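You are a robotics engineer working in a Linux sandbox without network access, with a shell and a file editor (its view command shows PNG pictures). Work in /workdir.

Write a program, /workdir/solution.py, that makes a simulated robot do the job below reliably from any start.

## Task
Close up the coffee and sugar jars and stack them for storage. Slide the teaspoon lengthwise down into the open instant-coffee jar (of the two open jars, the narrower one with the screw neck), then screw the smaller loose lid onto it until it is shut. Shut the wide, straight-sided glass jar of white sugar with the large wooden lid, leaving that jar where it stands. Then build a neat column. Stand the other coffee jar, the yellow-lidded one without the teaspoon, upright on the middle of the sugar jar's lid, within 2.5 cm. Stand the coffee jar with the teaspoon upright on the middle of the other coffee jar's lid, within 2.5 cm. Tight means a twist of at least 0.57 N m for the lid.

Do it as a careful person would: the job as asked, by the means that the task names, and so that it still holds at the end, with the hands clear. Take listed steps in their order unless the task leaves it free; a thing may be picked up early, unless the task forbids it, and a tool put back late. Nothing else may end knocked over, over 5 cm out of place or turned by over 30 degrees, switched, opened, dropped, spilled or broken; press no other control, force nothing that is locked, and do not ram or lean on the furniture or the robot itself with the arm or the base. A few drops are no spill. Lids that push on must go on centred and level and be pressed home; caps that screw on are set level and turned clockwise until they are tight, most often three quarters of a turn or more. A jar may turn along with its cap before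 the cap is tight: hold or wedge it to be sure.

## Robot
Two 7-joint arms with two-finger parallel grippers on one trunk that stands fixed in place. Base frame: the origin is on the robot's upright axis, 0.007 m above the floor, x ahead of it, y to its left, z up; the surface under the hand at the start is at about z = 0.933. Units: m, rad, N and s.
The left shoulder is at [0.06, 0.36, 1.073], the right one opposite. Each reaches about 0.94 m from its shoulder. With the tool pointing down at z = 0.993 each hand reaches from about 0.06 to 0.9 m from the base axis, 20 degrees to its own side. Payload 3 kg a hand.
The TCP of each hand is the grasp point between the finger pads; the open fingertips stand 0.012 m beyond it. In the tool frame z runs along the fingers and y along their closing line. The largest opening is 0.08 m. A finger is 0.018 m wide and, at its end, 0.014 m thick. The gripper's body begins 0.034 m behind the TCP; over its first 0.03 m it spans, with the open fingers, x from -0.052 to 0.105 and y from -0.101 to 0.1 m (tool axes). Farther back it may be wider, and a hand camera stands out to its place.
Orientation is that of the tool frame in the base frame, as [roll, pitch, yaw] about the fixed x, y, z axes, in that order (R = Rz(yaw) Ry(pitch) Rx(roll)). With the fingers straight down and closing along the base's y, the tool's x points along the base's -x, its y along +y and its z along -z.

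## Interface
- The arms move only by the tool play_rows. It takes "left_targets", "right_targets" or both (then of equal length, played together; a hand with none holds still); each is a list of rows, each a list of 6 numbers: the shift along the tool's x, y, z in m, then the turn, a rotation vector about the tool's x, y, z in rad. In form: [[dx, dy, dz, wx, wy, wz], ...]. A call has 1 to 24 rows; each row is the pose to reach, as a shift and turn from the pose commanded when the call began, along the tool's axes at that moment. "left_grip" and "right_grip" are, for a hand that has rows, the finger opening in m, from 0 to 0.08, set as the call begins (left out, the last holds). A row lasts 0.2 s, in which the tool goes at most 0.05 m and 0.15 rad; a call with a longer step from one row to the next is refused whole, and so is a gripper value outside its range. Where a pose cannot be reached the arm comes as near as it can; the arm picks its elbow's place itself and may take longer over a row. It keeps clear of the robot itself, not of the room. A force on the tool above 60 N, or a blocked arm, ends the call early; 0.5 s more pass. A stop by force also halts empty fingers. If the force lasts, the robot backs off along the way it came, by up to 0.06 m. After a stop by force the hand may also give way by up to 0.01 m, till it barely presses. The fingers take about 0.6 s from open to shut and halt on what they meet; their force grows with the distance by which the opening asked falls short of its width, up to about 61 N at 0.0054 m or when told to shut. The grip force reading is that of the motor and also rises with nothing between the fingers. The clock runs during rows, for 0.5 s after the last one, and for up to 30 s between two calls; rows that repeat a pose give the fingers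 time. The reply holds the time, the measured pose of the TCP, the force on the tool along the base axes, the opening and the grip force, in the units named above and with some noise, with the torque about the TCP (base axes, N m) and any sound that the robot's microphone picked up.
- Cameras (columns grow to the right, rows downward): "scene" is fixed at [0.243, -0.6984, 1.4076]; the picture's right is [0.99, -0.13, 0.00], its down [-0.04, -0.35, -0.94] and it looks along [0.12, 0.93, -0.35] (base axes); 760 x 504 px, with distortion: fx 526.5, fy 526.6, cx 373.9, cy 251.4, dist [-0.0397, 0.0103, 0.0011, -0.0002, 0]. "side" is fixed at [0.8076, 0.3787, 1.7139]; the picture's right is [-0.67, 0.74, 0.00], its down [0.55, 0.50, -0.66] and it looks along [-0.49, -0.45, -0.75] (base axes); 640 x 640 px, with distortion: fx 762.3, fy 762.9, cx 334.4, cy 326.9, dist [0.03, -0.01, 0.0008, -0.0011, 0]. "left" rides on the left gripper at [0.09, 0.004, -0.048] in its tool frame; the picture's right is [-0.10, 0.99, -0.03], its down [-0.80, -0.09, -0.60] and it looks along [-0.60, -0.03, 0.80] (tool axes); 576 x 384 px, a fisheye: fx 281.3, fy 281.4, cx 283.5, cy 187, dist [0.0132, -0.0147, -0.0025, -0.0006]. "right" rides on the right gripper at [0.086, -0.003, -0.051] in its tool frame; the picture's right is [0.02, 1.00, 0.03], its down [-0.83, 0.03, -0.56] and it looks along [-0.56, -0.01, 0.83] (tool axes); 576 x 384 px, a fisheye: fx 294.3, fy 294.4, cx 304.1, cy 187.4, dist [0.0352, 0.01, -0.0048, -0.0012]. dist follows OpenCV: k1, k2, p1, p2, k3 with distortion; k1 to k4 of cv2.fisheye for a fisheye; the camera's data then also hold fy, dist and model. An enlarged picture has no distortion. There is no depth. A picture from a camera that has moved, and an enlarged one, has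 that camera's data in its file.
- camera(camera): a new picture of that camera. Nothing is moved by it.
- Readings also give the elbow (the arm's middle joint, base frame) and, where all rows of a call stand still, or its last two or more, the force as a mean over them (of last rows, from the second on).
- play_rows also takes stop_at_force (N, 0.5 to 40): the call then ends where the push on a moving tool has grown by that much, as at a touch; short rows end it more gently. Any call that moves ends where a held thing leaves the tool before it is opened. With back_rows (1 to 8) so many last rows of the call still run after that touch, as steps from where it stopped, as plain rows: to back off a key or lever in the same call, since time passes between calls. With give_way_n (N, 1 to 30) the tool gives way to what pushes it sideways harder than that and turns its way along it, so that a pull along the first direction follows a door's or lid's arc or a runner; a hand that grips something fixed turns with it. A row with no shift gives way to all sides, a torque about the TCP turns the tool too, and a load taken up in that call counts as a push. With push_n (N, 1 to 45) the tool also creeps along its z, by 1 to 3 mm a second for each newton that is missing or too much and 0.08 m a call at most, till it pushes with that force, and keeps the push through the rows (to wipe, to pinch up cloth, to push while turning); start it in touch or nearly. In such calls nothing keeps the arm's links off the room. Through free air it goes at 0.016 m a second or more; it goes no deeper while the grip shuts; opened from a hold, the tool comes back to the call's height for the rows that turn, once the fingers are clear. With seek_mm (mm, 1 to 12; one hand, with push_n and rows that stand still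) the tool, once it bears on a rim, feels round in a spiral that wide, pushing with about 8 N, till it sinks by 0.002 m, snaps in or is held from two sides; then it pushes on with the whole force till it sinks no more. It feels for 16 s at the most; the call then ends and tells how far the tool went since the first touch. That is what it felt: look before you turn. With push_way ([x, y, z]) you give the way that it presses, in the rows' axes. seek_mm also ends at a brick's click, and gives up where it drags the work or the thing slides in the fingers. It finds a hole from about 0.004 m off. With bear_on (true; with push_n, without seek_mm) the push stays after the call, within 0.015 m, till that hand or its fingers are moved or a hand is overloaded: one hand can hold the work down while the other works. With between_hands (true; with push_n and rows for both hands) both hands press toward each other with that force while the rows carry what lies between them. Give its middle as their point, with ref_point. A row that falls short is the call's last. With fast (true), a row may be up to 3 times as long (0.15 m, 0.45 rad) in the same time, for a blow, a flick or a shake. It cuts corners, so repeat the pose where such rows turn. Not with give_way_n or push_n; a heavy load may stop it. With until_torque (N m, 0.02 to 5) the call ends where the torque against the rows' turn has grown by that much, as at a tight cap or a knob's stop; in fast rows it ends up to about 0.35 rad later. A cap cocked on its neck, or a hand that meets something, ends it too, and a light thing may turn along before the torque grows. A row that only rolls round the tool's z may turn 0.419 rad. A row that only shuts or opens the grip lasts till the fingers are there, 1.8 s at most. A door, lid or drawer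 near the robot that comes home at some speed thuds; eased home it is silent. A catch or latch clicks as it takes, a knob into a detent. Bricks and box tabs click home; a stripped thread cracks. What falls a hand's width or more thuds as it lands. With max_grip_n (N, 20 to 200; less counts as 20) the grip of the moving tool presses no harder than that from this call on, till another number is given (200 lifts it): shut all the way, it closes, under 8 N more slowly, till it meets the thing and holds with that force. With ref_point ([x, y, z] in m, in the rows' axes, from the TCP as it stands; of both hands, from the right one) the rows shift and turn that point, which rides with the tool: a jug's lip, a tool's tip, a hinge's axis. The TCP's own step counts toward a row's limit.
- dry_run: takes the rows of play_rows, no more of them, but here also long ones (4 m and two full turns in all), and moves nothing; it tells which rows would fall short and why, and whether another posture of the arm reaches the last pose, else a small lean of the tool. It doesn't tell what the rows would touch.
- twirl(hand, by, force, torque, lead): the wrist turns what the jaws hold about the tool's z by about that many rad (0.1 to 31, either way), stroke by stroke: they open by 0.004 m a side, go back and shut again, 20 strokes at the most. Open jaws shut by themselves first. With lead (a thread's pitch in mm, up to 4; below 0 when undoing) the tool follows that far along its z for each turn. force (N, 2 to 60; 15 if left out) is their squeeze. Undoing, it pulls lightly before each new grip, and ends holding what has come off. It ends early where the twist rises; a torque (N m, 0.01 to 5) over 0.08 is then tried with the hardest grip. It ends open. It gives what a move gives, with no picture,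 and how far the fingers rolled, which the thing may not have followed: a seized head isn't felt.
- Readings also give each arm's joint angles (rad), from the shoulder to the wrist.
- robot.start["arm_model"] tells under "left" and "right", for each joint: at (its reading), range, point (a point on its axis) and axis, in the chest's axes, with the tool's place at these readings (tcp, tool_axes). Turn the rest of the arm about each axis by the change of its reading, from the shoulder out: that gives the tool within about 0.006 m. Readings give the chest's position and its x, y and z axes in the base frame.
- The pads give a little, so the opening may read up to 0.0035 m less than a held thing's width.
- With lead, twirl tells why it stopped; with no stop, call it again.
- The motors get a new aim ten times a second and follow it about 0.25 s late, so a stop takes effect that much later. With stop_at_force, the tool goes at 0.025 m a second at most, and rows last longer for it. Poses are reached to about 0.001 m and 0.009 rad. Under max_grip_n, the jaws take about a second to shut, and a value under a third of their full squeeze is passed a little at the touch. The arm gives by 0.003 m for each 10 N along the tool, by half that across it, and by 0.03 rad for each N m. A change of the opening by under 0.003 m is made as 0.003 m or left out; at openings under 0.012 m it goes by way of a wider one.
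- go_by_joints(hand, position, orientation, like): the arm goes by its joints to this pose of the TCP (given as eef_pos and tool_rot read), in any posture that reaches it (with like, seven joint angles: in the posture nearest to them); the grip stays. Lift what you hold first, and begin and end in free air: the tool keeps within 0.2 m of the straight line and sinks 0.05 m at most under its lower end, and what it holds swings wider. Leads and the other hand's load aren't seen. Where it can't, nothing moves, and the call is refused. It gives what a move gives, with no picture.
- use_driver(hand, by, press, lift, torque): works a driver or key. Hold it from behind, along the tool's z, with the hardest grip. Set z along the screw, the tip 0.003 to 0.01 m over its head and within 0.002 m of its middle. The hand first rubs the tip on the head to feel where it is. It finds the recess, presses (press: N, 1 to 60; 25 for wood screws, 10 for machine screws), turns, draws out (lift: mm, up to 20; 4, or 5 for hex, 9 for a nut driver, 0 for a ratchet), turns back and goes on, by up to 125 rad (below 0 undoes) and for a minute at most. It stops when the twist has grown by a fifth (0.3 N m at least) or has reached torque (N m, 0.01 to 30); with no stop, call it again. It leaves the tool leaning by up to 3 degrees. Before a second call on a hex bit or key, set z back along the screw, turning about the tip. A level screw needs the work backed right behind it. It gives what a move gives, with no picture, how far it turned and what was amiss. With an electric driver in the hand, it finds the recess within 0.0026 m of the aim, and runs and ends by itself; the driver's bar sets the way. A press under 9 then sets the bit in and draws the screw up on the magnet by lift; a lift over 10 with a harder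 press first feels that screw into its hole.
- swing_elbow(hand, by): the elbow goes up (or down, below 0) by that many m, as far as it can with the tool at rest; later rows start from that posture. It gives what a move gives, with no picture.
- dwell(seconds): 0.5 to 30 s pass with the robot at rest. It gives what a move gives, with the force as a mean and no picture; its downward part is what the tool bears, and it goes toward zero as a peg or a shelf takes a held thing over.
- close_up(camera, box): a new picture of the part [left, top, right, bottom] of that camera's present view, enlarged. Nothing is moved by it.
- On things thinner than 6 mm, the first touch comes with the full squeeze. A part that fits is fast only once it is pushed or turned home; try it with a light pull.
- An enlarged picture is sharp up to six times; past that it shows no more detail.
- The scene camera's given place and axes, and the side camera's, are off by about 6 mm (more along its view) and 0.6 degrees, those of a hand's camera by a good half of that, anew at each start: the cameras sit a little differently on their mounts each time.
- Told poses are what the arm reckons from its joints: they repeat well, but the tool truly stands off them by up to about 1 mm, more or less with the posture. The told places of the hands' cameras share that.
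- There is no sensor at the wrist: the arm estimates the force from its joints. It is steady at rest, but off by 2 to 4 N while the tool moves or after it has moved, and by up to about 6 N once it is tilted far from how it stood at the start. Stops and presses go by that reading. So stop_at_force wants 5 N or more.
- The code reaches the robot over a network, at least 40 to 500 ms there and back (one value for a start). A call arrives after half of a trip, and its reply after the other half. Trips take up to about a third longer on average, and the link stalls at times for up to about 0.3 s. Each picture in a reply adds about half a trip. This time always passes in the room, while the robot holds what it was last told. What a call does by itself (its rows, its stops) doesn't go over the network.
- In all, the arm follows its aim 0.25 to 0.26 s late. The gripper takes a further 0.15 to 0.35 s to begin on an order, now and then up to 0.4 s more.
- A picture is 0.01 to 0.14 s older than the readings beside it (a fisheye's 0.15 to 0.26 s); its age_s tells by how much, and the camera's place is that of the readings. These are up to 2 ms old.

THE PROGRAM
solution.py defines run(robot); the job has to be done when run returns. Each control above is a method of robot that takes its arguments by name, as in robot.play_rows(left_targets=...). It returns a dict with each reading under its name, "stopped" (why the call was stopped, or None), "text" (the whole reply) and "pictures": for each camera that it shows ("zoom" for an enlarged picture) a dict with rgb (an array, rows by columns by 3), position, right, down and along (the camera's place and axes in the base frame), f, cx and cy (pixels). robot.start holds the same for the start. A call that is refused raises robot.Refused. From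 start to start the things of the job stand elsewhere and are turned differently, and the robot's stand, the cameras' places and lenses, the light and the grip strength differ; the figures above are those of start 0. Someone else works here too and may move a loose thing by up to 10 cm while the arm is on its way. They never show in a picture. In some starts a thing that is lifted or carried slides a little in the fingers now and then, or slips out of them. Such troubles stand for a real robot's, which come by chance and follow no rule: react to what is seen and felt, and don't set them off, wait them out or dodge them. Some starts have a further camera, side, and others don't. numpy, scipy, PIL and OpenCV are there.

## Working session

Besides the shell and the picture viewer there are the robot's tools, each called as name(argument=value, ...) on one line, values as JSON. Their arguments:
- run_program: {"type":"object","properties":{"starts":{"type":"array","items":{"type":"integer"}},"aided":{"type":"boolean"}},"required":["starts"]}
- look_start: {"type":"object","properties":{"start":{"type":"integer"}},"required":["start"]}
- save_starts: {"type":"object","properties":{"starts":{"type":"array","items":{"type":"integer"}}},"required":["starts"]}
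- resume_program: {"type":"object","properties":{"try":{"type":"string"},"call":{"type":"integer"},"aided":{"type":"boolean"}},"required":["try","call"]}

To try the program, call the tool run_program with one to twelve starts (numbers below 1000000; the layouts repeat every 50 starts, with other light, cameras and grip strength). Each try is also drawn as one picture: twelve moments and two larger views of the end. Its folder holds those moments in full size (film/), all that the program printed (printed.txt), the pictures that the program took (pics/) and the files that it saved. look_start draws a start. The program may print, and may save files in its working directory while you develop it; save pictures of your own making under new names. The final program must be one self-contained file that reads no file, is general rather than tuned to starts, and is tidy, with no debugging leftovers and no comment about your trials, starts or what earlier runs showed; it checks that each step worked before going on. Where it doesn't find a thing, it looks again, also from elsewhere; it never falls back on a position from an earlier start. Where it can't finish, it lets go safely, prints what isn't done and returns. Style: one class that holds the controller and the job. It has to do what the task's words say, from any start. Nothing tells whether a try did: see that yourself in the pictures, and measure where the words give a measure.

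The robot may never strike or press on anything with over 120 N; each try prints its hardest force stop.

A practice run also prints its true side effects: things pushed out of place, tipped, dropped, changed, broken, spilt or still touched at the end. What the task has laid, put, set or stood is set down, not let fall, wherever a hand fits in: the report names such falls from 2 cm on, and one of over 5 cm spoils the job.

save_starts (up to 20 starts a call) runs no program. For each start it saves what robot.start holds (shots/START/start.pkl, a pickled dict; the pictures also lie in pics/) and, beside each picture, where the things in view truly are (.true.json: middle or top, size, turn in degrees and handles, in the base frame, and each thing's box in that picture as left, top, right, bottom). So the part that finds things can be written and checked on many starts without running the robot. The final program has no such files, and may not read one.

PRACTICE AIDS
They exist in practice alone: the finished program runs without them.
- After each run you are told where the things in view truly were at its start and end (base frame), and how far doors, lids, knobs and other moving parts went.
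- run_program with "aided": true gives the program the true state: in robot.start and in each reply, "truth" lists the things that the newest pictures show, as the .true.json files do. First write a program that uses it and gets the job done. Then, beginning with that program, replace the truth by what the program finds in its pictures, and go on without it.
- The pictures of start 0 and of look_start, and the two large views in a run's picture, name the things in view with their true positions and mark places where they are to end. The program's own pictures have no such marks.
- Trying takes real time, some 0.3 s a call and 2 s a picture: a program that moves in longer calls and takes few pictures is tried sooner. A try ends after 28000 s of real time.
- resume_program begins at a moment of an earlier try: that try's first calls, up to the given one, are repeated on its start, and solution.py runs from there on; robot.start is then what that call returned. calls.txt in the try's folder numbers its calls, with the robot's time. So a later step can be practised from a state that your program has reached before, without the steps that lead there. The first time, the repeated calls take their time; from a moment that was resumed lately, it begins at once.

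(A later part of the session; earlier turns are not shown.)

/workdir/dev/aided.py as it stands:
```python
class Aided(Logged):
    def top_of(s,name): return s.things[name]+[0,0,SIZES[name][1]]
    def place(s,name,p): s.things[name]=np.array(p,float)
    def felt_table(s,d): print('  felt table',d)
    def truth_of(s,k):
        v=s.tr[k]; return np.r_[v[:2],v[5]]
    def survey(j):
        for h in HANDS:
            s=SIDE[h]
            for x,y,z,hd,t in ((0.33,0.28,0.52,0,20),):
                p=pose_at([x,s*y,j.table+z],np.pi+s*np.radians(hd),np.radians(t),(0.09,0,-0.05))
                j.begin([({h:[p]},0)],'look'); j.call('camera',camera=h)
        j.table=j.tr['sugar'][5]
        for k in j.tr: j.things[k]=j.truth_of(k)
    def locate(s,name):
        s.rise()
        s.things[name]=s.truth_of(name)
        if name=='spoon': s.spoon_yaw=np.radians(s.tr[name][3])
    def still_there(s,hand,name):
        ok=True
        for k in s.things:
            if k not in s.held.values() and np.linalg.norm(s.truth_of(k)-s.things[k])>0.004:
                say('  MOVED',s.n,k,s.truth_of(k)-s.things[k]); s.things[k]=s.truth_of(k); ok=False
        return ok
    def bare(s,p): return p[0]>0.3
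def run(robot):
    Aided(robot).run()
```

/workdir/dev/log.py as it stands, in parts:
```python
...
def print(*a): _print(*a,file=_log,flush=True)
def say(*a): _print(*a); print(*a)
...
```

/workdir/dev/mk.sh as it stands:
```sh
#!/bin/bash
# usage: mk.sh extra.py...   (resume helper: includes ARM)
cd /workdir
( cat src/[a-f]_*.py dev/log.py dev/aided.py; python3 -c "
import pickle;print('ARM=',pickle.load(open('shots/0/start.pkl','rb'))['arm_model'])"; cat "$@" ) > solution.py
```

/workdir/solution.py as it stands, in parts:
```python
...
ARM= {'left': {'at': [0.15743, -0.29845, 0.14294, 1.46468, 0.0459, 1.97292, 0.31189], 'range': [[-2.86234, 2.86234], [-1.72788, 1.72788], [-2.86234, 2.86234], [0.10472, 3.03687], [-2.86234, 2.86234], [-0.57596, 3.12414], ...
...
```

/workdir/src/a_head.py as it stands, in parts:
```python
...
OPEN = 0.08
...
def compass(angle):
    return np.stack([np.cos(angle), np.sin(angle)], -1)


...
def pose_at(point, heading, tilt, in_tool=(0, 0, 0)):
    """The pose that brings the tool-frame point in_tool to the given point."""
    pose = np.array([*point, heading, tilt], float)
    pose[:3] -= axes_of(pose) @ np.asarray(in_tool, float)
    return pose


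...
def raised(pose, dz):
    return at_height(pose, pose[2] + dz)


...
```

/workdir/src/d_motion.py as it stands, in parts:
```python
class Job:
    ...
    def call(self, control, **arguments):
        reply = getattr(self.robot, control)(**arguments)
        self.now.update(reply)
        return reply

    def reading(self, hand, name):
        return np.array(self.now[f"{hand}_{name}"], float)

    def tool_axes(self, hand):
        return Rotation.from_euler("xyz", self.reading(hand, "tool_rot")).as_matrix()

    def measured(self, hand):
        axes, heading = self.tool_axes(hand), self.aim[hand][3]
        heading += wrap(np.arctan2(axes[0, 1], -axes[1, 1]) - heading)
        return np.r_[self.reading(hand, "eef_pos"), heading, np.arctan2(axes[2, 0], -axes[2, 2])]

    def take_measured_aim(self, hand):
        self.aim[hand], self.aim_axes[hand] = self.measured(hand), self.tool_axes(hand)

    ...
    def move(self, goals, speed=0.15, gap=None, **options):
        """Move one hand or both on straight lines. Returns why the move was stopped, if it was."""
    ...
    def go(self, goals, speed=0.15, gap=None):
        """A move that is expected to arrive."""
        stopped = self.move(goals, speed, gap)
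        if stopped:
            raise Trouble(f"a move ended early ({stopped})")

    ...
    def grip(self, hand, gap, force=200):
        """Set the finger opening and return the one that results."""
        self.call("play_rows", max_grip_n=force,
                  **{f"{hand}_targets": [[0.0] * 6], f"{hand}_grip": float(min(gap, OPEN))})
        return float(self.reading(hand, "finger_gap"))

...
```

```bash
cd /workdir && python3 - <<'EOF'
import re,glob
import numpy as np
for f in sorted(glob.glob('runs/01[0-6]_*/log.txt')):
    L=open(f).read().split('\n'); call=None; prev=None; n=0
    for i,l in enumerate(L):
        if re.match(r'\d+ ',l): prev,call=call,l
        m=re.search(r'~ (cap|jar|full) .* in ([lr]) \[(.*?)\]',l)
        if m:
            v=np.array(m.group(3).split(),float)
            if 5<=abs(v[1])<=10 and abs(v[0])<60 and ' g 0.0' in call and n<3 and m.group(1)=='cap' and v[2]<20:
                print(f,'\n',prev[:110],'\n',call[:110],'\n',l); n+=1
EOF
awk '/^76 /,/^90 /' runs/011_start11/log.txt | grep -v spoon | cut -c1-150
```

```text
runs/011_start11/log.txt 
 78 177s play_r l [0.6117 0.1751 1.0975] h110 t0 F[ 0.4 -0.9 -1.1] Tz 0.15 g 0.0648 STOP stopped in row 10 (lef 
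 79 178s play_r l [0.6112 0.1756 1.0973] h110 t0 F[ 1.1 -1.1 -0.6] Tz 0.19 g 0.0795   
       ~ cap [0.604 0.173 1.093] yaw 58 tilt 0 z [1.08  1.106] in l [ 0. -8.  4.]
runs/011_start13/log.txt 
 135 338s play_r r [ 0.7214 -0.2246  1.4468] h-10 t45 F[ 1.1 -1.5 -3.1] Tz 0.12 g 0.0646 STOP stopped in row 8  
 136 340s play_r r [ 0.7212 -0.2243  1.4472] h-10 t45 F[ 1.2 -1.  -0.9] Tz 0.14 g 0.08   
       ~ cap [ 0.714 -0.215  1.444] yaw 13 tilt 6 z [1.426 1.461] in r [-8. -8. -4.]
runs/016_start10/log.txt 
 68 135s play_r l [0.3095 0.2044 1.0892] h-74 t-0 F[-1.2  0.6  1. ] Tz -0.01 g 0.0697   
 69 136s play_r l [0.3091 0.2042 1.0888] h-74 t0 F[-1.8  0.4  1.4] Tz -0.01 g 0.0798   
       ~ cap [0.314 0.206 1.084] yaw -125 tilt 0 z [1.071 1.097] in l [-0. -5.  5.]
runs/016_start2/log.txt 
 111 197s play_r l [0.3588 0.2    1.0993] h58 t-0 F[-1.1 -0.6 -1.9] Tz 0.06 g 0.0697   
 112 198s play_r l [0.3589 0.1999 1.0992] h58 t-0 F[ 0.4 -1.  -1.7] Tz 0.01 g 0.0795   
       ~ cap [0.352 0.204 1.095] yaw 59 tilt 1 z [1.081 1.108] in l [-0. -8.  4.]
runs/016_start2/log.txt 
 112 198s play_r l [0.3589 0.1999 1.0992] h58 t-0 F[ 0.4 -1.  -1.7] Tz 0.01 g 0.0795   
 113 202s play_r l [0.3584 0.2002 1.1002] h171 t0 F[-1.7  0.2  5. ] Tz -0.03 g 0.0795   
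       ~ cap [0.357 0.193 1.097] yaw 172 tilt 2 z [1.083 1.111] in l [ 0. -7.  3.]
runs/016_start2/log.txt 
 113 202s play_r l [0.3584 0.2002 1.1002] h171 t0 F[-1.7  0.2  5. ] Tz -0.03 g 0.0795   
 114 206s play_r l [0.3589 0.1996 1.1005] h276 t0 F[-0.2 -1.6  7.2] Tz 0.05 g 0.0795   
       ~ cap [0.366 0.2   1.098] yaw -83 tilt 3 z [1.083 1.113] in l [ 0. -7.  3.]
76 170s play_r l [0.6117 0.1754 1.2918] h110 t0 F[ 1.7 -1.9 -2.4] Tz 0.11 g 0.0648  
      ~ jar [0.611 0.175 1.215] yaw 27 tilt 1 z [1.133 1.297] in l [-0. -1. 77.]
      ~ cap [0.611 0.176 1.287] yaw 59 tilt 1 z [1.274 1.301] in l [ 1. -0.  5.]
77 174s play_r l [0.6116 0.1755 1.1172] h110 t0 F[ 1.2  0.4 -1.1] Tz 0.17 g 0.0648  
      ~ jar [0.611 0.176 1.041] yaw 27 tilt 0 z [0.959 1.123] in l [ 1. -0. 76.]
      ~ cap [0.611 0.176 1.113] yaw 59 tilt 0 z [1.099 1.126] in l [ 1. -0.  4.]
78 177s play_r l [0.6117 0.1751 1.0975] h110 t0 F[ 0.4 -0.9 -1.1] Tz 0.15 g 0.0648 STOP stopped in row 10 (left hand): the force on the tool changed b
      ~ jar [0.611 0.175 1.021] yaw 27 tilt 0 z [0.939 1.103] in l [ 0. -1. 76.]
      ~ cap [0.611 0.175 1.093] yaw 59 tilt 0 z [1.08  1.106] in l [ 0. -1.  4.]
79 178s play_r l [0.6112 0.1756 1.0973] h110 t0 F[ 1.1 -1.1 -0.6] Tz 0.19 g 0.0795  
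      ~ jar [0.604 0.173 1.021] yaw 26 tilt 0 z [0.939 1.102] in l [ 0. -8. 76.]
      ~ cap [0.604 0.173 1.093] yaw 58 tilt 0 z [1.08  1.106] in l [ 0. -8.  4.]
80 180s play_r l [0.6111 0.1752 1.1568] h110 t0 F[ 1.8 -0.6 -1.7] Tz 0.18 g 0.0795  
      ~ jar [0.602 0.172 1.021] yaw 27 tilt 0 z [0.939 1.102]
      ~ cap [0.602 0.172 1.093] yaw 59 tilt 0 z [1.08  1.106] in l [  0. -10.  64.]
== sugar
81 182s play_r l [0.6112 0.1754 1.2395] h110 t0 F[ 1.5 -1.  -1. ] Tz 0.12 g 0.0795  
  plan take the wooden lid: best 10.11 ok 2/882 cpu 4
82 185s go_by_ l [0.6499 0.0989 1.1847] h83 t-21 F[ 0.6 -0.1  0.2] Tz 0.11 g 0.0795  
83 187s go_by_ l [ 0.6243 -0.0583  1.1691] h50 t-28 F[2.4 0.6 0.1] Tz 0.24 g 0.0795  
84 188s play_r l [ 0.6242 -0.0582  1.1693] h50 t-28 F[2.5 0.4 0.1] Tz 0.14 g 0.0448  
85 190s go_by_ r [ 0.5514 -0.1757  1.2395] h230 t-28 F[-0.9 -1.1  0.2] Tz 0.01 g 0.0799  
86 192s play_r r [ 0.5514 -0.1758  1.2394] h230 t-28 F[-0.9 -1.   0.1] Tz 0.01 g 0.0451  
87 195s play_r l [ 0.6423 -0.0681  1.0347] h50 t-28 F[0.6 0.3 2.3] Tz 0.25 g 0.0448 | r [ 0.5517 -0.1759  1.0345] h230 t-28 F[-1.4 -0.6  1.1] Tz -0.2 
  MOVED 87 jar [-0.01  -0.003  0.   ]
88 198s play_r l [ 0.6249 -0.0583  1.1697] h50 t-28 F[ 2.1  0.8 -0.9] Tz 0.1 g 0.0448 | r [ 0.5517 -0.1762  1.2388] h230 t-28 F[-1.3  0.1 -0.8] Tz -0.
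  plan take the wooden lid: best 10.01 ok 2/882 cpu 6
  plan park an arm: best 0.13 ok 4/4 cpu 6
89 202s go_by_ r [ 0.3608 -0.5001  1.3894] h152 t-0 F[ 0.  -0.6 -0.3] Tz -0.01 g 0.0451  
90 203s go_by_ l [ 0.6245 -0.0584  1.169 ] h50 t-28 F[ 2.  -0.1  0.3] Tz 0.24 g 0.0448  
```

```bash
cd /workdir && cat > dev/r5.py <<'EOF'
def run(robot):
    robot.start['arm_model']=ARM
    robot.start['pictures']={'scene':{'position':[0.8259, 0.5867, 1.3907]}}
    j=Aided(robot); h='left'
    rng=np.random.default_rng(0)
    base=j.measured(h); base[4]=0; j.go({h:base})
    for dz in (0,0.003):
        out=[]
        for i in range(32):
            yaw=j.tr['cap'][3]
            a=np.radians((np.degrees(base[3])-yaw-i*1.5)%90)
            b=base+[0,0,dz,0,0]
            j.go({h:b-[0,0,0,a,0]},0.2)
            g=j.grip(h,0,200)
            j.move({h:b-[0,0,0.004,a+1.5,0]},0.1)
            j.go({h:b-[0,0,0,a+1.5,0]},0.2)
            j.call('dwell',seconds=5)
            g2=j.reading(h,'finger_gap')
            c=j.tr['cap'][:2].copy()
            j.grip(h,OPEN)
            d=np.linalg.norm(j.tr['cap'][:2]-c)*1000
            out.append(f'{g*1e4%100:.0f}/{g2*1e4%100:.0f}'+('!%.0f'%d if d>2 else ''))
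            if d>5: break
        say(dz,' '.join(out))
EOF
dev/mk.sh dev/r5.py; awk '/^63 /,/^73 /' runs/016_start10/log.txt | grep -v "spoon\|~ jar" | cut -c1-120
```

```text
63 123s play_r l [0.3095 0.2042 1.0917] h144 t-0 F[-0.9  0.9  0.6] Tz -0.01 g 0.065 STOP stopped in row 11 (left hand): 
      ~ cap [0.31  0.204 1.087] yaw 94 tilt 1 z [1.073 1.1  ] in l [-1.  0.  5.]
  pecks 3
64 124s play_r l [0.3094 0.204  1.0916] h144 t-0 F[-2.   1.4  7.1] Tz -0.01 g 0.065  
      ~ cap [0.31  0.204 1.087] yaw 94 tilt 0 z [1.073 1.1  ] in l [-0.  0.  5.]
65 128s play_r l [0.3103 0.2041 1.0905] h35 t-0 F[-0.3  0.6  7.4] Tz 0.02 g 0.0645  
      ~ cap [0.31  0.204 1.085] yaw -15 tilt 0 z [1.072 1.099] in l [-0. -0.  6.]
66 133s play_r l [0.3104 0.2042 1.0888] h-74 t0 F[-1.1  0.1  8.6] Tz -0.11 g 0.0645  
      ~ cap [0.311 0.204 1.084] yaw -124 tilt 0 z [1.071 1.097] in l [ 0. -1.  5.]
67 134s play_r l [0.3099 0.2042 1.089 ] h-74 t0 F[-1.2  0.   1. ] Tz -0.1 g 0.0645  
      ~ cap [0.31  0.204 1.084] yaw -124 tilt 0 z [1.071 1.097] in l [ 0. -0.  5.]
68 135s play_r l [0.3095 0.2044 1.0892] h-74 t-0 F[-1.2  0.6  1. ] Tz -0.01 g 0.0697  
  slide 68 cap l [-0. -3. -1.] tilt 1 h 0.14
      ~ cap [0.312 0.205 1.085] yaw -125 tilt 1 z [1.071 1.098] in l [ 0. -3.  4.]
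69 136s play_r l [0.3091 0.2042 1.0888] h-74 t0 F[-1.8  0.4  1.4] Tz -0.01 g 0.0798  
  slide 69 cap l [-0. -3.  1.] tilt 0 h 0.14
      ~ cap [0.314 0.206 1.084] yaw -125 tilt 0 z [1.071 1.097] in l [-0. -5.  5.]
70 140s play_r l [0.3105 0.2042 1.0875] h39 t-0 F[-1.2  0.6 -0.2] Tz -0.01 g 0.0798  
71 143s play_r l [0.3102 0.2043 1.0866] h144 t0 F[-0.8  1.   1. ] Tz 0.04 g 0.0798  
72 145s play_r l [0.3104 0.2045 1.0868] h144 t0 F[-0.5  1.2  0.6] Tz 0.08 g 0.0658  
      ~ cap [0.312 0.203 1.085] yaw -125 tilt 1 z [1.071 1.099] in l [-2. -0.  2.]
73 146s play_r l [0.3107 0.2043 1.0865] h144 t0 F[-0.6  2.1  7.2] Tz 0.06 g 0.0658  
```

resume_program(try="016_start1", call=61, aided=true)

```text
start 1: the program ran to its end; ended at 1355 s after 449 calls; force stops 0; side effects: the hand isn't clear of coffee jar/cap; picture: runs/019_start1/film.png
truly, at the start (base frame, m): teaspoon middle [0.31, -0.087, 0.944], turned -22.0 degrees; coffee jar top [0.374, 0.085, 0.941], turned -93.0 degrees; coffee jar middle [0.374, 0.085, 1.018], turned -93.0 degrees; glass storage jar middle [0.546, -0.233, 1.019], turned -1.0 degrees; coffee jar middle [0.543, -0.032, 1.018], turned -102.0 degrees; lid middle [0.323, -0.188, 0.95], turned -93.0 degrees; lid middle [0.543, -0.032, 1.09], turned -102.0 degrees; lid middle [0.556, 0.155, 0.95], turned -95.0 degrees
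truly, at the end (base frame, m): coffee jar middle [0.374, 0.086, 1.018], turned -162.0 degrees; glass storage jar middle [0.546, -0.233, 1.019], turned -1.0 degrees; coffee jar middle [0.543, -0.032, 1.018], turned -102.0 degrees; lid middle [0.323, -0.188, 0.95], turned -93.0 degrees; lid middle [0.543, -0.032, 1.09], turned -102.0 degrees; lid middle [0.374, 0.086, 1.091], turned -77.0 degrees; spray bottle trigger middle [0.73, -0.533, 1.162], turned to -0.0 degrees (shut 0.0, open 20.0)
truly, parts that move: spray bottle trigger turns from 0 (shut) to 20 (open) degrees: -0 at the start, -0 to -0 on the way, -0 at the end
0 41/41 58/58 47/47 50/50 55/55 55/55 47/44 58/58 41/41 58/58 47/47 58/55 50/50 52/50 55/55 44/44 58/58 41/41 58/58 58/58 50/50 55/52 55/55 47/44 58/58 41/41 58/58 44/44 55/55 50/50 55/52 55/55
0.003 52/52 52/52 50/50 50/50 47/47 47/44 47/47 47/44 50/50 50/47 50/50 50/50 52/52 50/50 50/50 50/50 50/50 44/44 50/50 44/44 47/47 50/47 50/50 50/50 52/52 52/52 50/50 50/50 50/50 47/47 47/47 47/47
```

```bash
cd /workdir && cat > dev/r5.py <<'EOF'
def run(robot):
    robot.start['arm_model']=ARM
    robot.start['pictures']={'scene':{'position':[0.8259, 0.5867, 1.3907]}}
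    j=Aided(robot); h='left'
    base=j.measured(h); base[4]=0
    def st(t): say(t,j.reading(h,'finger_gap'),((j.tr['cap'][:3]-j.reading(h,'eef_pos'))@j.tool_axes(h)*1000).round(1),j.tr['cap'][3:5],j.reading(h,'contact_force'),j.reading(h,'finger_force'))
    st('start')
    j.call('dwell',seconds=0.5); j.call('close_up',camera=h,box=[150,150,430,384])
    j.grip(h,0.07); st('open')
    j.call('dwell',seconds=0.5); j.call('close_up',camera=h,box=[150,150,430,384])
    R=j.tool_axes(h)
    for name,d in (('-y',-R[:,1]*0.004),('+y',R[:,1]*0.004),('x',R[:,0]*0.004),('down',R[:,2]*0.004),('down2',R[:,2]*0.008),('up',-R[:,2]*0.004)):
        j.move({h:base+np.r_[d,0,0]},0.02); st(name); j.move({h:base},0.02)
    st('end')
EOF
dev/mk.sh dev/r5.py
```

```text
(no output)
```

resume_program(try="016_start2", call=110, aided=true)

```text
start 2: the program ran to its end; ended at 211 s after 17 calls; force stops 0; side effects: coffee jar/cap is still touched; picture: runs/020_start2/film.png
truly, at the start (base frame, m): teaspoon middle [0.346, -0.034, 0.947], turned 9.0 degrees; coffee jar top [0.311, 0.105, 0.944], turned 133.0 degrees; coffee jar middle [0.311, 0.105, 1.022], turned 133.0 degrees; glass storage jar middle [0.569, -0.115, 1.022], turned -86.0 degrees; coffee jar middle [0.527, 0.034, 1.022], turned 0.0 degrees; lid middle [0.343, -0.189, 0.953], turned -91.0 degrees; lid middle [0.527, 0.034, 1.094], turned 0.0 degrees; spray bottle trigger middle [0.797, -0.462, 1.165], turned to -0.0 degrees (shut 0.0, open 20.0); saucer middle [0.588, -0.311, 0.951], turned -55.0 degrees
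truly, at the end (base frame, m): teaspoon middle [0.354, 0.207, 1.008], turned 72.0 degrees; coffee jar top [0.356, 0.202, 0.944], turned 124.0 degrees; coffee jar middle [0.356, 0.202, 1.022], turned 124.0 degrees; glass storage jar middle [0.569, -0.115, 1.022], turned -86.0 degrees; coffee jar middle [0.527, 0.034, 1.022], turned 0.0 degrees; lid middle [0.343, -0.189, 0.953], turned -91.0 degrees; lid middle [0.527, 0.034, 1.094], turned 0.0 degrees; lid middle [0.356, 0.202, 1.095], turned 59.0 degrees; badly stained scouring sponge middle [0.666, 0.424, 0.961]; enamel mug middle [0.382, -0.554, 0.98], turned -128.0 degrees
truly, parts that move: spray bottle trigger turns from 0 (shut) to 20 (open) degrees: -0 at the start, -0 to -0 on the way, -0 at the end
start 0.0644 [-0.6 -0.6  4.1] [59.  0.] [ 0.3 -1.2 -1.6] 57.7
open 0.0706 [ 0.1 -3.3  3.8] [59.  0.] [-0.4 -0.8 -2.1] 0.2
-y 0.0703 [ 0.2 -3.4  4.2] [59.  1.] [ 1.3 -0.8 -1.1] 0.1
+y 0.0706 [-0.3 -3.7  4.2] [59.  0.] [-2.2 -0.6  0.4] 0.5
x 0.0703 [-0.2 -2.6  4. ] [59.  1.] [ 0.2 -2.4  0.2] 0.2
down 0.0706 [-0.6 -3.2  3.7] [59.  1.] [ 0.4 -0.4  8.7] 0.1
down2 0.0706 [ 0.2 -2.9  3.7] [59.  1.] [-0.2 -0.7 15.4] 0.0
up 0.0706 [-0.3 -3.6  4.7] [59.  0.] [-1.  -0.5 -5.4] 0.0
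end 0.0706 [-0.4 -3.5  4. ] [59.  0.] [-1.2  0.4 -0.5] 0.7
```

```bash
cd /workdir && python3 -c "
import cv2,glob,numpy as np
f=sorted(glob.glob('runs/020_start2/pics/*zoom*.png')); print(f)
im=np.hstack([cv2.imread(x) for x in f]); print(im.shape); cv2.imwrite('view/hook.png',cv2.resize(im,None,fx=1100/im.shape[1],fy=1100/im.shape[1]))"
```

```text
['runs/020_start2/pics/139_zoom.png', 'runs/020_start2/pics/142_zoom.png']
(576, 1152, 3)
```

View /workdir/view/hook.png

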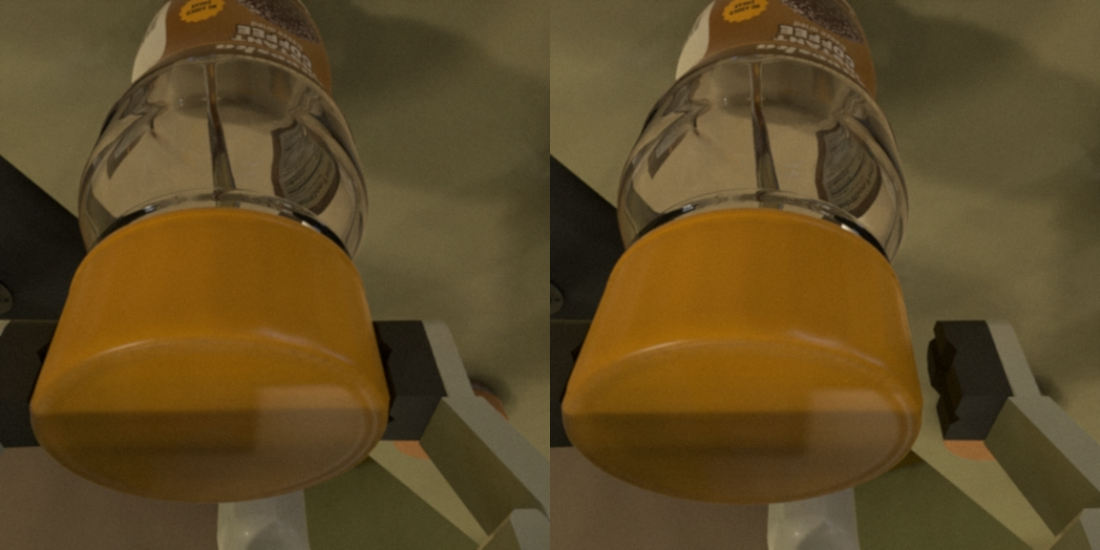

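```bash
cd /workdir && cat > dev/r5.py <<'EOF'
def run(robot):
    robot.start['arm_model']=ARM
    robot.start['pictures']={'scene':{'position':[0.8259, 0.5867, 1.3907]}}
    j=Aided(robot); h='left'
    base=j.measured(h); base[4]=0
    def rel(): return ((j.tr['cap'][:3]-j.reading(h,'eef_pos'))@j.tool_axes(h)*1000).round(1)
    def st(t): say(t,j.reading(h,'finger_gap'),rel(),j.tr['cap'][3:5],j.reading(h,'contact_force'))
    R=j.tool_axes(h)
    def free():
        j.grip(h,0.071); ok=rel()[1]>-1.8
        if ok: st('FREE')
        return ok
    j.grip(h,0.071)
    for closed in (0,1):
      for name,d in (('tilt+',[0,0,-0.006,0,0.1]),('tilt-',[0,0,-0.006,0,-0.1]),('turn-',[0,0,-0.01,-0.3,0]),('turn+',[0,0,-0.01,0.3,0]),('down',[0,0,-0.02,0,0])):
        if closed: j.grip(h,0)
        j.move({h:base+[0,0,d[2],0,0]},0.02); j.move({h:base+d},0.02); st(name); j.move({h:base},0.02)
        if closed==0: j.grip(h,0,20)
        if free(): return
EOF
dev/mk.sh dev/r5.py
```

```text
(no output)
```

resume_program(try="016_start2", call=110, aided=true)

```text
start 2: the program ran to its end; ended at 314 s after 59 calls; force stops 0; side effects: coffee jar/cap is still touched; picture: runs/021_start2/film.png
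truly, at the start (base frame, m): teaspoon middle [0.346, -0.034, 0.947], turned 9.0 degrees; coffee jar top [0.311, 0.105, 0.944], turned 133.0 degrees; coffee jar middle [0.311, 0.105, 1.022], turned 133.0 degrees; glass storage jar middle [0.569, -0.115, 1.022], turned -86.0 degrees; coffee jar middle [0.527, 0.034, 1.022], turned 0.0 degrees; lid middle [0.343, -0.189, 0.953], turned -91.0 degrees; lid middle [0.527, 0.034, 1.094], turned 0.0 degrees; spray bottle trigger middle [0.797, -0.462, 1.165], turned to -0.0 degrees (shut 0.0, open 20.0); saucer middle [0.588, -0.311, 0.951], turned -55.0 degrees
truly, at the end (base frame, m): coffee jar top [0.357, 0.201, 0.945], turned 120.0 degrees; coffee jar middle [0.356, 0.201, 1.022], turned 120.0 degrees; glass storage jar middle [0.569, -0.115, 1.022], turned -86.0 degrees; coffee jar middle [0.527, 0.034, 1.022], turned 0.0 degrees; lid middle [0.343, -0.189, 0.953], turned -91.0 degrees; lid middle [0.527, 0.034, 1.094], turned 0.0 degrees; lid middle [0.356, 0.202, 1.095], turned 58.0 degrees; enamel mug middle [0.382, -0.554, 0.98], turned -128.0 degrees
truly, parts that move: spray bottle trigger turns from 0 (shut) to 20 (open) degrees: -0 at the start, -0 to -0 on the way, -0 at the end
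tilt+ 0.0706 [ 0.1 -3.1  3.4] [59.  3.] [-4.5 -3.4 12.3]
tilt- 0.0711 [-0.2 -3.1  3.3] [59.  3.] [ 0.4  5.9 11.4]
turn- 0.0711 [ 0.3 -3.4  3.4] [42.  1.] [ 0.1 -0.3 20.7]
turn+ 0.0711 [-0.5 -3.6  4. ] [76.  1.] [-0.4  1.1 19. ]
down 0.0714 [ 0.3 -3.3  3.1] [59.  1.] [-0.2 -0.2 40.9]
tilt+ 0.0641 [ 0.2 -0.4  5. ] [59.  2.] [-4.1 -6.2 11.4]
tilt- 0.0638 [-0.  -0.2  3.9] [59.  3.] [ 1.8  4.2 10.9]
turn- 0.0638 [-0.4  0.2  4.9] [41.  0.] [-3.7  1.9 18.8]
turn+ 0.0638 [-0.4 -0.7  4. ] [75.  0.] [-2.3  0.7 19.6]
down 0.0638 [-0.8 -0.1  4.6] [58.  0.] [-4.2  3.5 41. ]
```

```bash
cd /workdir && cat > dev/r5.py <<'EOF'
def run(robot):
    robot.start['arm_model']=ARM
    robot.start['pictures']={'scene':{'position':[0.8259, 0.5867, 1.3907]}}
    j=Aided(robot); h='left'
    rng=np.random.default_rng(0)
    base=j.measured(h); base[4]=0; j.go({h:base})
    def rel(): return ((j.tr['cap'][:3]-j.reading(h,'eef_pos'))@j.tool_axes(h)*1000).round(1)
    out=[]
    for i in range(80):
        a=rng.uniform(0,1.5)
        b=base+[0,0,rng.uniform(0.001,0.003),0,rng.uniform(-.03,.03)]
        j.go({h:b-[0,0,0,a,0]},0.2)
        g=j.grip(h,0,200)
        j.move({h:b-[*rng.uniform(-.003,.003,2),0.005,a+1.5,rng.uniform(-.05,.05)]},0.1)
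        j.go({h:b-[0,0,0,a+1.5,0]},0.2)
        g2=j.reading(h,'finger_gap')
        j.grip(h,OPEN)
        d=rel()[1]
        out.append(f'{g*1e4%100:.0f}/{g2*1e4%100:.0f}'+('!%.0f'%d if abs(d)>3 else ''))
        if abs(d)>6: break
    say(len(out),' '.join(out))
EOF
dev/mk.sh dev/r5.py
```

```text
(no output)
```

resume_program(try="016_start1", call=61, aided=true)

```text
start 1: the program ran to its end; ended at 218 s after 37 calls; force stops 0; side effects: coffee jar/cap is still touched; picture: runs/022_start1/film.png
truly, at the start (base frame, m): teaspoon middle [0.31, -0.087, 0.944], turned -22.0 degrees; coffee jar top [0.374, 0.085, 0.941], turned -93.0 degrees; coffee jar middle [0.374, 0.085, 1.018], turned -93.0 degrees; glass storage jar middle [0.546, -0.233, 1.019], turned -1.0 degrees; coffee jar middle [0.543, -0.032, 1.018], turned -102.0 degrees; lid middle [0.323, -0.188, 0.95], turned -93.0 degrees; lid middle [0.543, -0.032, 1.09], turned -102.0 degrees; lid middle [0.556, 0.155, 0.95], turned -95.0 degrees
truly, at the end (base frame, m): coffee jar middle [0.381, 0.085, 1.019], turned 144.0 degrees; glass storage jar middle [0.546, -0.233, 1.019], turned -1.0 degrees; coffee jar middle [0.543, -0.032, 1.018], turned -102.0 degrees; lid middle [0.323, -0.188, 0.95], turned -93.0 degrees; lid middle [0.543, -0.032, 1.09], turned -102.0 degrees; lid middle [0.382, 0.086, 1.091], turned -132.0 degrees; spray bottle trigger middle [0.73, -0.533, 1.162], turned to -0.0 degrees (shut 0.0, open 20.0)
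truly, parts that move: spray bottle trigger turns from 0 (shut) to 20 (open) degrees: -0 at the start, -0 to -0 on the way, -0 at the end
6 55/55 47/47 55/55 50/50 50/50 47/47!7
```

```bash
cd /workdir && cat > dev/r5.py <<'EOF'
def run(robot):
    robot.start['arm_model']=ARM
    robot.start['pictures']={'scene':{'position':[0.8259, 0.5867, 1.3907]}}
    j=Aided(robot); h='left'
    base=j.measured(h); base[4]=0; j.go({h:base})
    def rel(): return ((j.tr['cap'][:3]-j.reading(h,'eef_pos'))@j.tool_axes(h)*1000).round(1)
    for f,dz,n in CASES:
        out=[]; rng=np.random.default_rng(0)
        for i in range(n):
            a=rng.uniform(0,1.5)
            b=base+[0,0,dz+rng.uniform(0.001,0.003),0,rng.uniform(-.03,.03)]
            j.go({h:b-[0,0,0,a,0]},0.2)
            g=j.grip(h,0,f)
            j.move({h:b-[*rng.uniform(-.003,.003,2),0.005,a+1.5,rng.uniform(-.05,.05)]},0.1)
            j.move({h:b-[0,0,0,a+1.5,0]},0.2)
            g2=j.reading(h,'finger_gap'); ff=j.reading(h,'finger_force')
            j.grip(h,OPEN)
            d=rel()[1]
            out.append(f'{g*1e4%100:.0f}/{g2*1e4%100:.0f}'+('!%.0f'%d if abs(d)>3 else ''))
            if abs(d)>6: break
        say(f,dz,ff,len(out),' '.join(o for o in out if '!' in o))
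        if abs(d)>6: break
CASES=[(20,0,50),(28,0,50),(36,0,50),(200,-0.005,50)]
EOF
dev/mk.sh dev/r5.py
```

```text
(no output)
```

resume_program(try="016_start1", call=61, aided=true)

```text
start 1: the program ran to its end; ended at 654 s after 229 calls; force stops 0; side effects: coffee jar/cap is still touched; picture: runs/023_start1/film.png
truly, at the start (base frame, m): teaspoon middle [0.31, -0.087, 0.944], turned -22.0 degrees; coffee jar top [0.374, 0.085, 0.941], turned -93.0 degrees; coffee jar middle [0.374, 0.085, 1.018], turned -93.0 degrees; glass storage jar middle [0.546, -0.233, 1.019], turned -1.0 degrees; coffee jar middle [0.543, -0.032, 1.018], turned -102.0 degrees; lid middle [0.323, -0.188, 0.95], turned -93.0 degrees; lid middle [0.543, -0.032, 1.09], turned -102.0 degrees; lid middle [0.556, 0.155, 0.95], turned -95.0 degrees
truly, at the end (base frame, m): coffee jar middle [0.365, 0.083, 1.018], turned -87.0 degrees; glass storage jar middle [0.546, -0.233, 1.019], turned -1.0 degrees; coffee jar middle [0.543, -0.032, 1.018], turned -102.0 degrees; lid middle [0.323, -0.188, 0.95], turned -93.0 degrees; lid middle [0.543, -0.032, 1.09], turned -102.0 degrees; lid middle [0.365, 0.083, 1.091], turned -3.0 degrees; spray bottle trigger middle [0.73, -0.533, 1.162], turned to -0.0 degrees (shut 0.0, open 20.0)
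truly, parts that move: spray bottle trigger turns from 0 (shut) to 20 (open) degrees: -0 at the start, -0 to -0 on the way, -0 at the end
20 0 17.7 38 44/44!-8
```

```bash
cd /workdir && sed -i 's/^CASES=.*/CASES=[(200,0.007,120),(200,-0.005,120)]/' dev/r5.py && dev/mk.sh dev/r5.py
```

```text
(no output)
```

resume_program(try="016_start1", call=61, aided=true)

```text
start 1: the program ran to its end; ended at 1094 s after 427 calls; force stops 0; side effects: the hand isn't clear of coffee jar/cap; picture: runs/024_start1/film.png
truly, at the start (base frame, m): teaspoon middle [0.31, -0.087, 0.944], turned -22.0 degrees; coffee jar top [0.374, 0.085, 0.941], turned -93.0 degrees; coffee jar middle [0.374, 0.085, 1.018], turned -93.0 degrees; glass storage jar middle [0.546, -0.233, 1.019], turned -1.0 degrees; coffee jar middle [0.543, -0.032, 1.018], turned -102.0 degrees; lid middle [0.323, -0.188, 0.95], turned -93.0 degrees; lid middle [0.543, -0.032, 1.09], turned -102.0 degrees; lid middle [0.556, 0.155, 0.95], turned -95.0 degrees
truly, at the end (base frame, m): coffee jar middle [0.38, 0.085, 1.018], turned -47.0 degrees; glass storage jar middle [0.546, -0.233, 1.019], turned -1.0 degrees; coffee jar middle [0.543, -0.032, 1.018], turned -102.0 degrees; lid middle [0.323, -0.188, 0.95], turned -93.0 degrees; lid middle [0.543, -0.032, 1.09], turned -102.0 degrees; lid middle [0.38, 0.085, 1.091], turned 36.0 degrees; spray bottle trigger middle [0.73, -0.533, 1.162], turned to -0.0 degrees (shut 0.0, open 20.0)
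truly, parts that move: spray bottle trigger turns from 0 (shut) to 20 (open) degrees: -0 at the start, -0 to -0 on the way, -0 at the end
200 0.007 43.7 71 41/41!6
```

```bash
cd /workdir && cp dev/r5.py dev/stress.py && cat > dev/r6.py <<'EOF'
def run(robot):
    robot.start['arm_model']=ARM
    robot.start['pictures']={'scene':{'position':[0.8259, 0.5867, 1.3907]}}
    j=Aided(robot); h='left'
    base=j.measured(h); base[4]=0
    def rel(): return ((j.tr['cap'][:3]-j.reading(h,'eef_pos'))@j.tool_axes(h)*1000).round(1)
    def st(t): say(t,j.reading(h,'finger_gap'),rel(),j.tr['cap'][3:5],j.reading(h,'contact_force'),j.reading(h,'torque'))
    def hooked(): return abs(rel()[1])>1.8
    def rows(r): 
        rep=j.call('play_rows',left_targets=r); j.take_measured_aim(h)
        if rep['stopped']: say(rep['stopped'][:80])
    j.grip(h,0,20); j.grip(h,0.071); st('start')
    for name,w in TESTS:
        j.move({h:base+[0,0,-0.018,0,0]},0.02)
        if name=='creep': j.call('dwell',seconds=20)
        else: rows([[0,0,0,*(np.array(w)*i/8)] for i in range(1,9)])
        st(name)
        if name!='creep': rows([[0,0,0,*(-np.array(w)*i/8)] for i in range(1,9)])
        j.move({h:base},0.02)
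        j.grip(h,0,20); j.grip(h,0.071)
        if not hooked(): st('FREE'); return
TESTS=(('creep',0),('tilt+',[0,.3,0]),('tilt-',[0,-.3,0]),('lean+',[.15,0,0]),('lean-',[-.15,0,0]))
EOF
dev/mk.sh dev/r6.py
```

```text
(no output)
```

resume_program(try="016_start2", call=110, aided=true)

```text
start 2: the program ran to its end; ended at 286 s after 31 calls; force stops 0; side effects: coffee jar is still touched; coffee jar/cap is still touched; picture: runs/025_start2/film.png
truly, at the start (base frame, m): teaspoon middle [0.346, -0.034, 0.947], turned 9.0 degrees; coffee jar top [0.311, 0.105, 0.944], turned 133.0 degrees; coffee jar middle [0.311, 0.105, 1.022], turned 133.0 degrees; glass storage jar middle [0.569, -0.115, 1.022], turned -86.0 degrees; coffee jar middle [0.527, 0.034, 1.022], turned 0.0 degrees; lid middle [0.343, -0.189, 0.953], turned -91.0 degrees; lid middle [0.527, 0.034, 1.094], turned 0.0 degrees; spray bottle trigger middle [0.797, -0.462, 1.165], turned to -0.0 degrees (shut 0.0, open 20.0); saucer middle [0.588, -0.311, 0.951], turned -55.0 degrees
truly, at the end (base frame, m): coffee jar top [0.389, 0.226, 0.952], turned 114.0 degrees; coffee jar middle [0.37, 0.213, 1.027], turned 114.0 degrees; glass storage jar middle [0.569, -0.115, 1.022], turned -86.0 degrees; coffee jar middle [0.527, 0.034, 1.022], turned 0.0 degrees; lid middle [0.343, -0.189, 0.953], turned -91.0 degrees; lid middle [0.527, 0.034, 1.094], turned 0.0 degrees; lid middle [0.353, 0.201, 1.096], turned 61.0 degrees; enamel mug middle [0.382, -0.554, 0.98], turned -128.0 degrees
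truly, parts that move: spray bottle trigger turns from 0 (shut) to 20 (open) degrees: -0 at the start, -0 to -0 on the way, -0 at the end
start 0.0706 [ 0.2 -3.3  3.9] [59.  0.] [-0.2 -0.6 -1.8] [0.08 0.04 0.1 ]
creep 0.0711 [ 0.4 -3.3  4.1] [59.  0.] [-4.1  2.1 36.4] [0.63 1.11 0.06]
tilt+ 0.0717 [-0.1 -3.2 -2.5] [58. 18.] [-9.3 -2.6 26.2] [-0.06  0.94  0.09]
tilt- 0.0725 [-8.9 -2.  -5.9] [61. 18.] [ 4.2 -3.1 27.7] [-0.45 -0.88  0.02]
lean+ 0.072 [-3.9 -4.2 -7.7] [59. 17.] [10.9 -9.8 33.9] [-1.18 -1.91 -0.27]
lean- 0.0725 [ -3.4  -4.  -15.2] [61. 18.] [-2.3 -1.  32.8] [ 0.69  0.08 -0.06]
```

```bash
cd /workdir && cat > dev/r6.py <<'EOF'
def run(robot):
    robot.start['arm_model']=ARM
    robot.start['pictures']={'scene':{'position':[0.8259, 0.5867, 1.3907]}}
    j=Aided(robot); h='left'
    base=j.measured(h); base[4]=0; j.go({h:base})
    say(j.tr['cap'],base)
    for dz in (-0.006,0,0.003,0.009,0.017):
        out=[]
        for i in range(24):
            j.go({h:base+[0,0,dz,-np.radians(2*i),0]},0.1)
            out.append('%.0f'%(j.grip(h,0,200)*1e4%100)); j.grip(h,0.072)
        say(dz,' '.join(out),j.tr['cap'][3])
    j.go({h:raised(base,0.06)},0.05)
    say(j.grip(h,0,20),j.grip(h,0,200))
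EOF
dev/mk.sh dev/r6.py
```

```text
(no output)
```

resume_program(try="016_start1", call=61, aided=true)

```text
start 1: the program ran to its end; ended at 654 s after 365 calls; force stops 0; side effects: none; picture: runs/026_start1/film.png
truly, at the start (base frame, m): teaspoon middle [0.31, -0.087, 0.944], turned -22.0 degrees; coffee jar top [0.374, 0.085, 0.941], turned -93.0 degrees; coffee jar middle [0.374, 0.085, 1.018], turned -93.0 degrees; glass storage jar middle [0.546, -0.233, 1.019], turned -1.0 degrees; coffee jar middle [0.543, -0.032, 1.018], turned -102.0 degrees; lid middle [0.323, -0.188, 0.95], turned -93.0 degrees; lid middle [0.543, -0.032, 1.09], turned -102.0 degrees; lid middle [0.556, 0.155, 0.95], turned -95.0 degrees
truly, at the end (base frame, m): coffee jar middle [0.375, 0.085, 1.018], turned -103.0 degrees; glass storage jar middle [0.546, -0.233, 1.019], turned -1.0 degrees; coffee jar middle [0.543, -0.032, 1.018], turned -102.0 degrees; lid middle [0.323, -0.188, 0.95], turned -93.0 degrees; lid middle [0.543, -0.032, 1.09], turned -102.0 degrees; lid middle [0.375, 0.085, 1.091], turned 23.0 degrees; spray bottle trigger middle [0.73, -0.533, 1.162], turned to -0.0 degrees (shut 0.0, open 20.0)
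truly, parts that move: spray bottle trigger turns from 0 (shut) to 20 (open) degrees: -0 at the start, -0 to -0 on the way, -0 at the end
[ 0.375  0.085  1.091 24.     0.     1.078  1.104] [0.3737 0.0844 1.0936 3.7712 0.    ]
-0.006 58 58 55 52 50 47 41 44 47 52 55 58 58 58 58 55 52 50 44 41 44 47 50 55 24.0
0 58 58 55 55 50 47 41 44 47 50 52 55 58 58 58 55 52 50 44 41 44 47 50 52 23.0
0.003 50 50 47 47 50 50 52 52 50 50 47 47 50 50 50 52 52 50 50 47 44 47 47 50 23.0
0.009 47 47 47 44 44 41 41 38 41 41 44 47 47 47 47 47 44 44 41 38 38 38 41 44 22.0
0.017 44 44 44 41 41 38 38 38 38 38 41 41 44 44 44 44 41 41 38 36 33 36 38 41 23.0
0.0 0.0
```

```bash
cd /workdir && sed -i 's/^CASES=.*/CASES=[(200,-0.004,200)]/' dev/stress.py && dev/mk.sh dev/stress.py
```

```text
(no output)
```

resume_program(try="016_start1", call=61, aided=true)

```text
start 1: the program ran to its end; ended at 2836 s after 1205 calls; force stops 0; side effects: the hand isn't clear of coffee jar/cap; picture: runs/027_start1/film.png
truly, at the start (base frame, m): teaspoon middle [0.31, -0.087, 0.944], turned -22.0 degrees; coffee jar top [0.374, 0.085, 0.941], turned -93.0 degrees; coffee jar middle [0.374, 0.085, 1.018], turned -93.0 degrees; glass storage jar middle [0.546, -0.233, 1.019], turned -1.0 degrees; coffee jar middle [0.543, -0.032, 1.018], turned -102.0 degrees; lid middle [0.323, -0.188, 0.95], turned -93.0 degrees; lid middle [0.543, -0.032, 1.09], turned -102.0 degrees; lid middle [0.556, 0.155, 0.95], turned -95.0 degrees
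truly, at the end (base frame, m): coffee jar middle [0.374, 0.083, 1.018], turned 29.0 degrees; glass storage jar middle [0.546, -0.233, 1.019], turned -1.0 degrees; coffee jar middle [0.543, -0.032, 1.018], turned -102.0 degrees; lid middle [0.323, -0.188, 0.95], turned -93.0 degrees; lid middle [0.543, -0.032, 1.09], turned -102.0 degrees; lid middle [0.374, 0.083, 1.091], turned 110.0 degrees; spray bottle trigger middle [0.73, -0.533, 1.162], turned to -0.0 degrees (shut 0.0, open 20.0)
truly, parts that move: spray bottle trigger turns from 0 (shut) to 20 (open) degrees: -0 at the start, -0 to -0 on the way, -0 at the end
200 -0.004 42.5 200
```

```bash
cd /workdir
cat > dev/r6.py <<'EOF'
def run(robot):
    robot.start['arm_model']=ARM
    robot.start['pictures']={'scene':{'position':[0.8259, 0.5867, 1.3907]}}
    j=Aided(robot); h='left'
    base=j.measured(h); base[4]=0; j.go({h:base})
    c=np.array([0.3745,0.085,1.091]); hd=base[3]-np.pi-np.radians(25.7)
    j.go({h:np.r_[base[:3],hd,0]},0.2)
    for t in (10,25,45,65):
        for up in (0.003,0,-0.002):
            out=[]
            for ahead in (-0.009,-0.006,-0.003,0,0.003,0.006):
                j.go({h:pose_at(c+[*(-ahead*compass(hd)),up],hd,np.radians(t))},0.1)
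                out.append('%.0f'%(j.grip(h,0,200)*1e4-600)); j.grip(h,0.074)
            say(t,up,' '.join(out),j.tr['cap'][:5])
EOF
dev/mk.sh dev/r6.py
```

```text
(no output)
```

resume_program(try="016_start1", call=61, aided=true)

```text
start 1: the program ran to its end; ended at 446 s after 219 calls; force stops 0; side effects: the hand isn't clear of coffee jar/cap; picture: runs/028_start1/film.png
truly, at the start (base frame, m): teaspoon middle [0.31, -0.087, 0.944], turned -22.0 degrees; coffee jar top [0.374, 0.085, 0.941], turned -93.0 degrees; coffee jar middle [0.374, 0.085, 1.018], turned -93.0 degrees; glass storage jar middle [0.546, -0.233, 1.019], turned -1.0 degrees; coffee jar middle [0.543, -0.032, 1.018], turned -102.0 degrees; lid middle [0.323, -0.188, 0.95], turned -93.0 degrees; lid middle [0.543, -0.032, 1.09], turned -102.0 degrees; lid middle [0.556, 0.155, 0.95], turned -95.0 degrees
truly, at the end (base frame, m): coffee jar middle [0.386, 0.088, 1.018], turned -101.0 degrees; glass storage jar middle [0.546, -0.233, 1.019], turned -1.0 degrees; coffee jar middle [0.543, -0.032, 1.018], turned -102.0 degrees; lid middle [0.323, -0.188, 0.95], turned -93.0 degrees; lid middle [0.543, -0.032, 1.09], turned -102.0 degrees; lid middle [0.386, 0.088, 1.091], turned 26.0 degrees; spray bottle trigger middle [0.73, -0.533, 1.162], turned to -0.0 degrees (shut 0.0, open 20.0)
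truly, parts that move: spray bottle trigger turns from 0 (shut) to 20 (open) degrees: -0 at the start, -0 to -0 on the way, -0 at the end
10 0.003 50 58 58 58 58 50 [ 0.375  0.086  1.091 25.     0.   ]
10 0 50 58 58 58 58 50 [ 0.374  0.086  1.091 24.     0.   ]
10 -0.002 50 55 58 58 58 50 [ 0.374  0.086  1.091 25.     0.   ]
25 0.003 52 58 58 58 55 50 [ 0.374  0.086  1.091 25.     0.   ]
25 0 52 58 58 58 55 50 [ 0.374  0.086  1.091 25.     0.   ]
25 -0.002 52 58 58 58 52 50 [ 0.374  0.086  1.091 25.     0.   ]
45 0.003 52 58 58 55 50 47 [ 0.374  0.086  1.091 26.     0.   ]
45 0 52 58 58 55 50 47 [ 0.375  0.086  1.091 26.     0.   ]
45 -0.002 58 58 58 50 47 44 [ 0.379  0.087  1.091 26.     0.   ]
65 0.003 50 47 47 47 44 38 [ 0.383  0.087  1.091 26.     0.   ]
65 0 47 47 47 44 44 24 [ 0.386  0.088  1.091 26.     0.   ]
65 -0.002 47 47 44 44 38 24 [ 0.386  0.088  1.091 26.     0.   ]
```

```bash
cd /workdir && cat > dev/stress2.py <<'EOF'
def run(robot):
    robot.start['arm_model']=ARM
    robot.start['pictures']={'scene':{'position':[0.8259, 0.5867, 1.3907]}}
    j=Aided(robot); h='left'
    base=j.measured(h); base[4]=0; j.go({h:base})
    hd=base[3]-np.pi-np.radians(45)
    j.go({h:np.r_[base[:3],hd,0]},0.2)
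    def rel(): return ((j.tr['cap'][:3]-j.reading(h,'eef_pos'))@j.tool_axes(h)*1000).round(1)
    for f,tilts,ahead,n in CASES:
        out=[]; rng=np.random.default_rng(0)
        for i in range(n):
            t=np.radians(rng.choice(tilts))
            b=pose_at(j.tr['cap'][:3]+[0,0,0.001]+rng.uniform(-.001,.001,3),hd+rng.uniform(-.25,.25),t,(0,0,ahead))
            j.go({h:b},0.2)
            g=j.grip(h,0,f)
            j.move({h:raised(b,0.01)},0.1)
            j.move({h:b-[*rng.uniform(-.001,.001,2),0.004,rng.uniform(-.1,.1),rng.uniform(-.02,.02)]},0.03)
            g2=j.reading(h,'finger_gap'); ff=j.reading(h,'finger_force')
            j.grip(h,OPEN)
            d=rel()[1]
            out.append(f'{g*1e4%100:.0f}/{g2*1e4%100:.0f}'+('!%.0f t%.0f'%(d,np.degrees(t)) if abs(d)>3 else ''))
            if abs(d)>6: break
        say(f,tilts,ff,len(out),' '.join(o for o in out if '!' in o),'|',*out[:12])
        if abs(d)>6: break
CASES=[(200,[45,55,65],0.004,150)]
EOF
dev/mk.sh dev/stress2.py
```

```text
(no output)
```

resume_program(try="016_start1", call=61, aided=true)

```text
start 1: the program ran to its end; ended at 1292 s after 753 calls; force stops 0; side effects: the hand isn't clear of coffee jar/cap; picture: runs/029_start1/film.png
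truly, at the start (base frame, m): teaspoon middle [0.31, -0.087, 0.944], turned -22.0 degrees; coffee jar top [0.374, 0.085, 0.941], turned -93.0 degrees; coffee jar middle [0.374, 0.085, 1.018], turned -93.0 degrees; glass storage jar middle [0.546, -0.233, 1.019], turned -1.0 degrees; coffee jar middle [0.543, -0.032, 1.018], turned -102.0 degrees; lid middle [0.323, -0.188, 0.95], turned -93.0 degrees; lid middle [0.543, -0.032, 1.09], turned -102.0 degrees; lid middle [0.556, 0.155, 0.95], turned -95.0 degrees
truly, at the end (base frame, m): coffee jar top [0.508, 0.108, 0.941], turned -76.0 degrees; coffee jar middle [0.508, 0.108, 1.018], turned -76.0 degrees; glass storage jar middle [0.546, -0.233, 1.019], turned -1.0 degrees; coffee jar middle [0.543, -0.032, 1.018], turned -102.0 degrees; lid middle [0.323, -0.188, 0.95], turned -93.0 degrees; lid middle [0.543, -0.032, 1.09], turned -102.0 degrees; lid middle [0.508, 0.108, 1.091], turned 54.0 degrees; badly stained scouring sponge middle [0.709, 0.362, 0.957]; spray bottle trigger middle [0.73, -0.533, 1.162], turned to -0.0 degrees (shut 0.0, open 20.0)
truly, parts that move: spray bottle trigger turns from 0 (shut) to 20 (open) degrees: -0 at the start, -0 to -0 on the way, -0 at the end
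200 [45, 55, 65] 42.3 150  | 38/38 47/47 47/47 44/44 41/41 44/44 50/47 50/47 47/47 47/47 50/50 44/44
```

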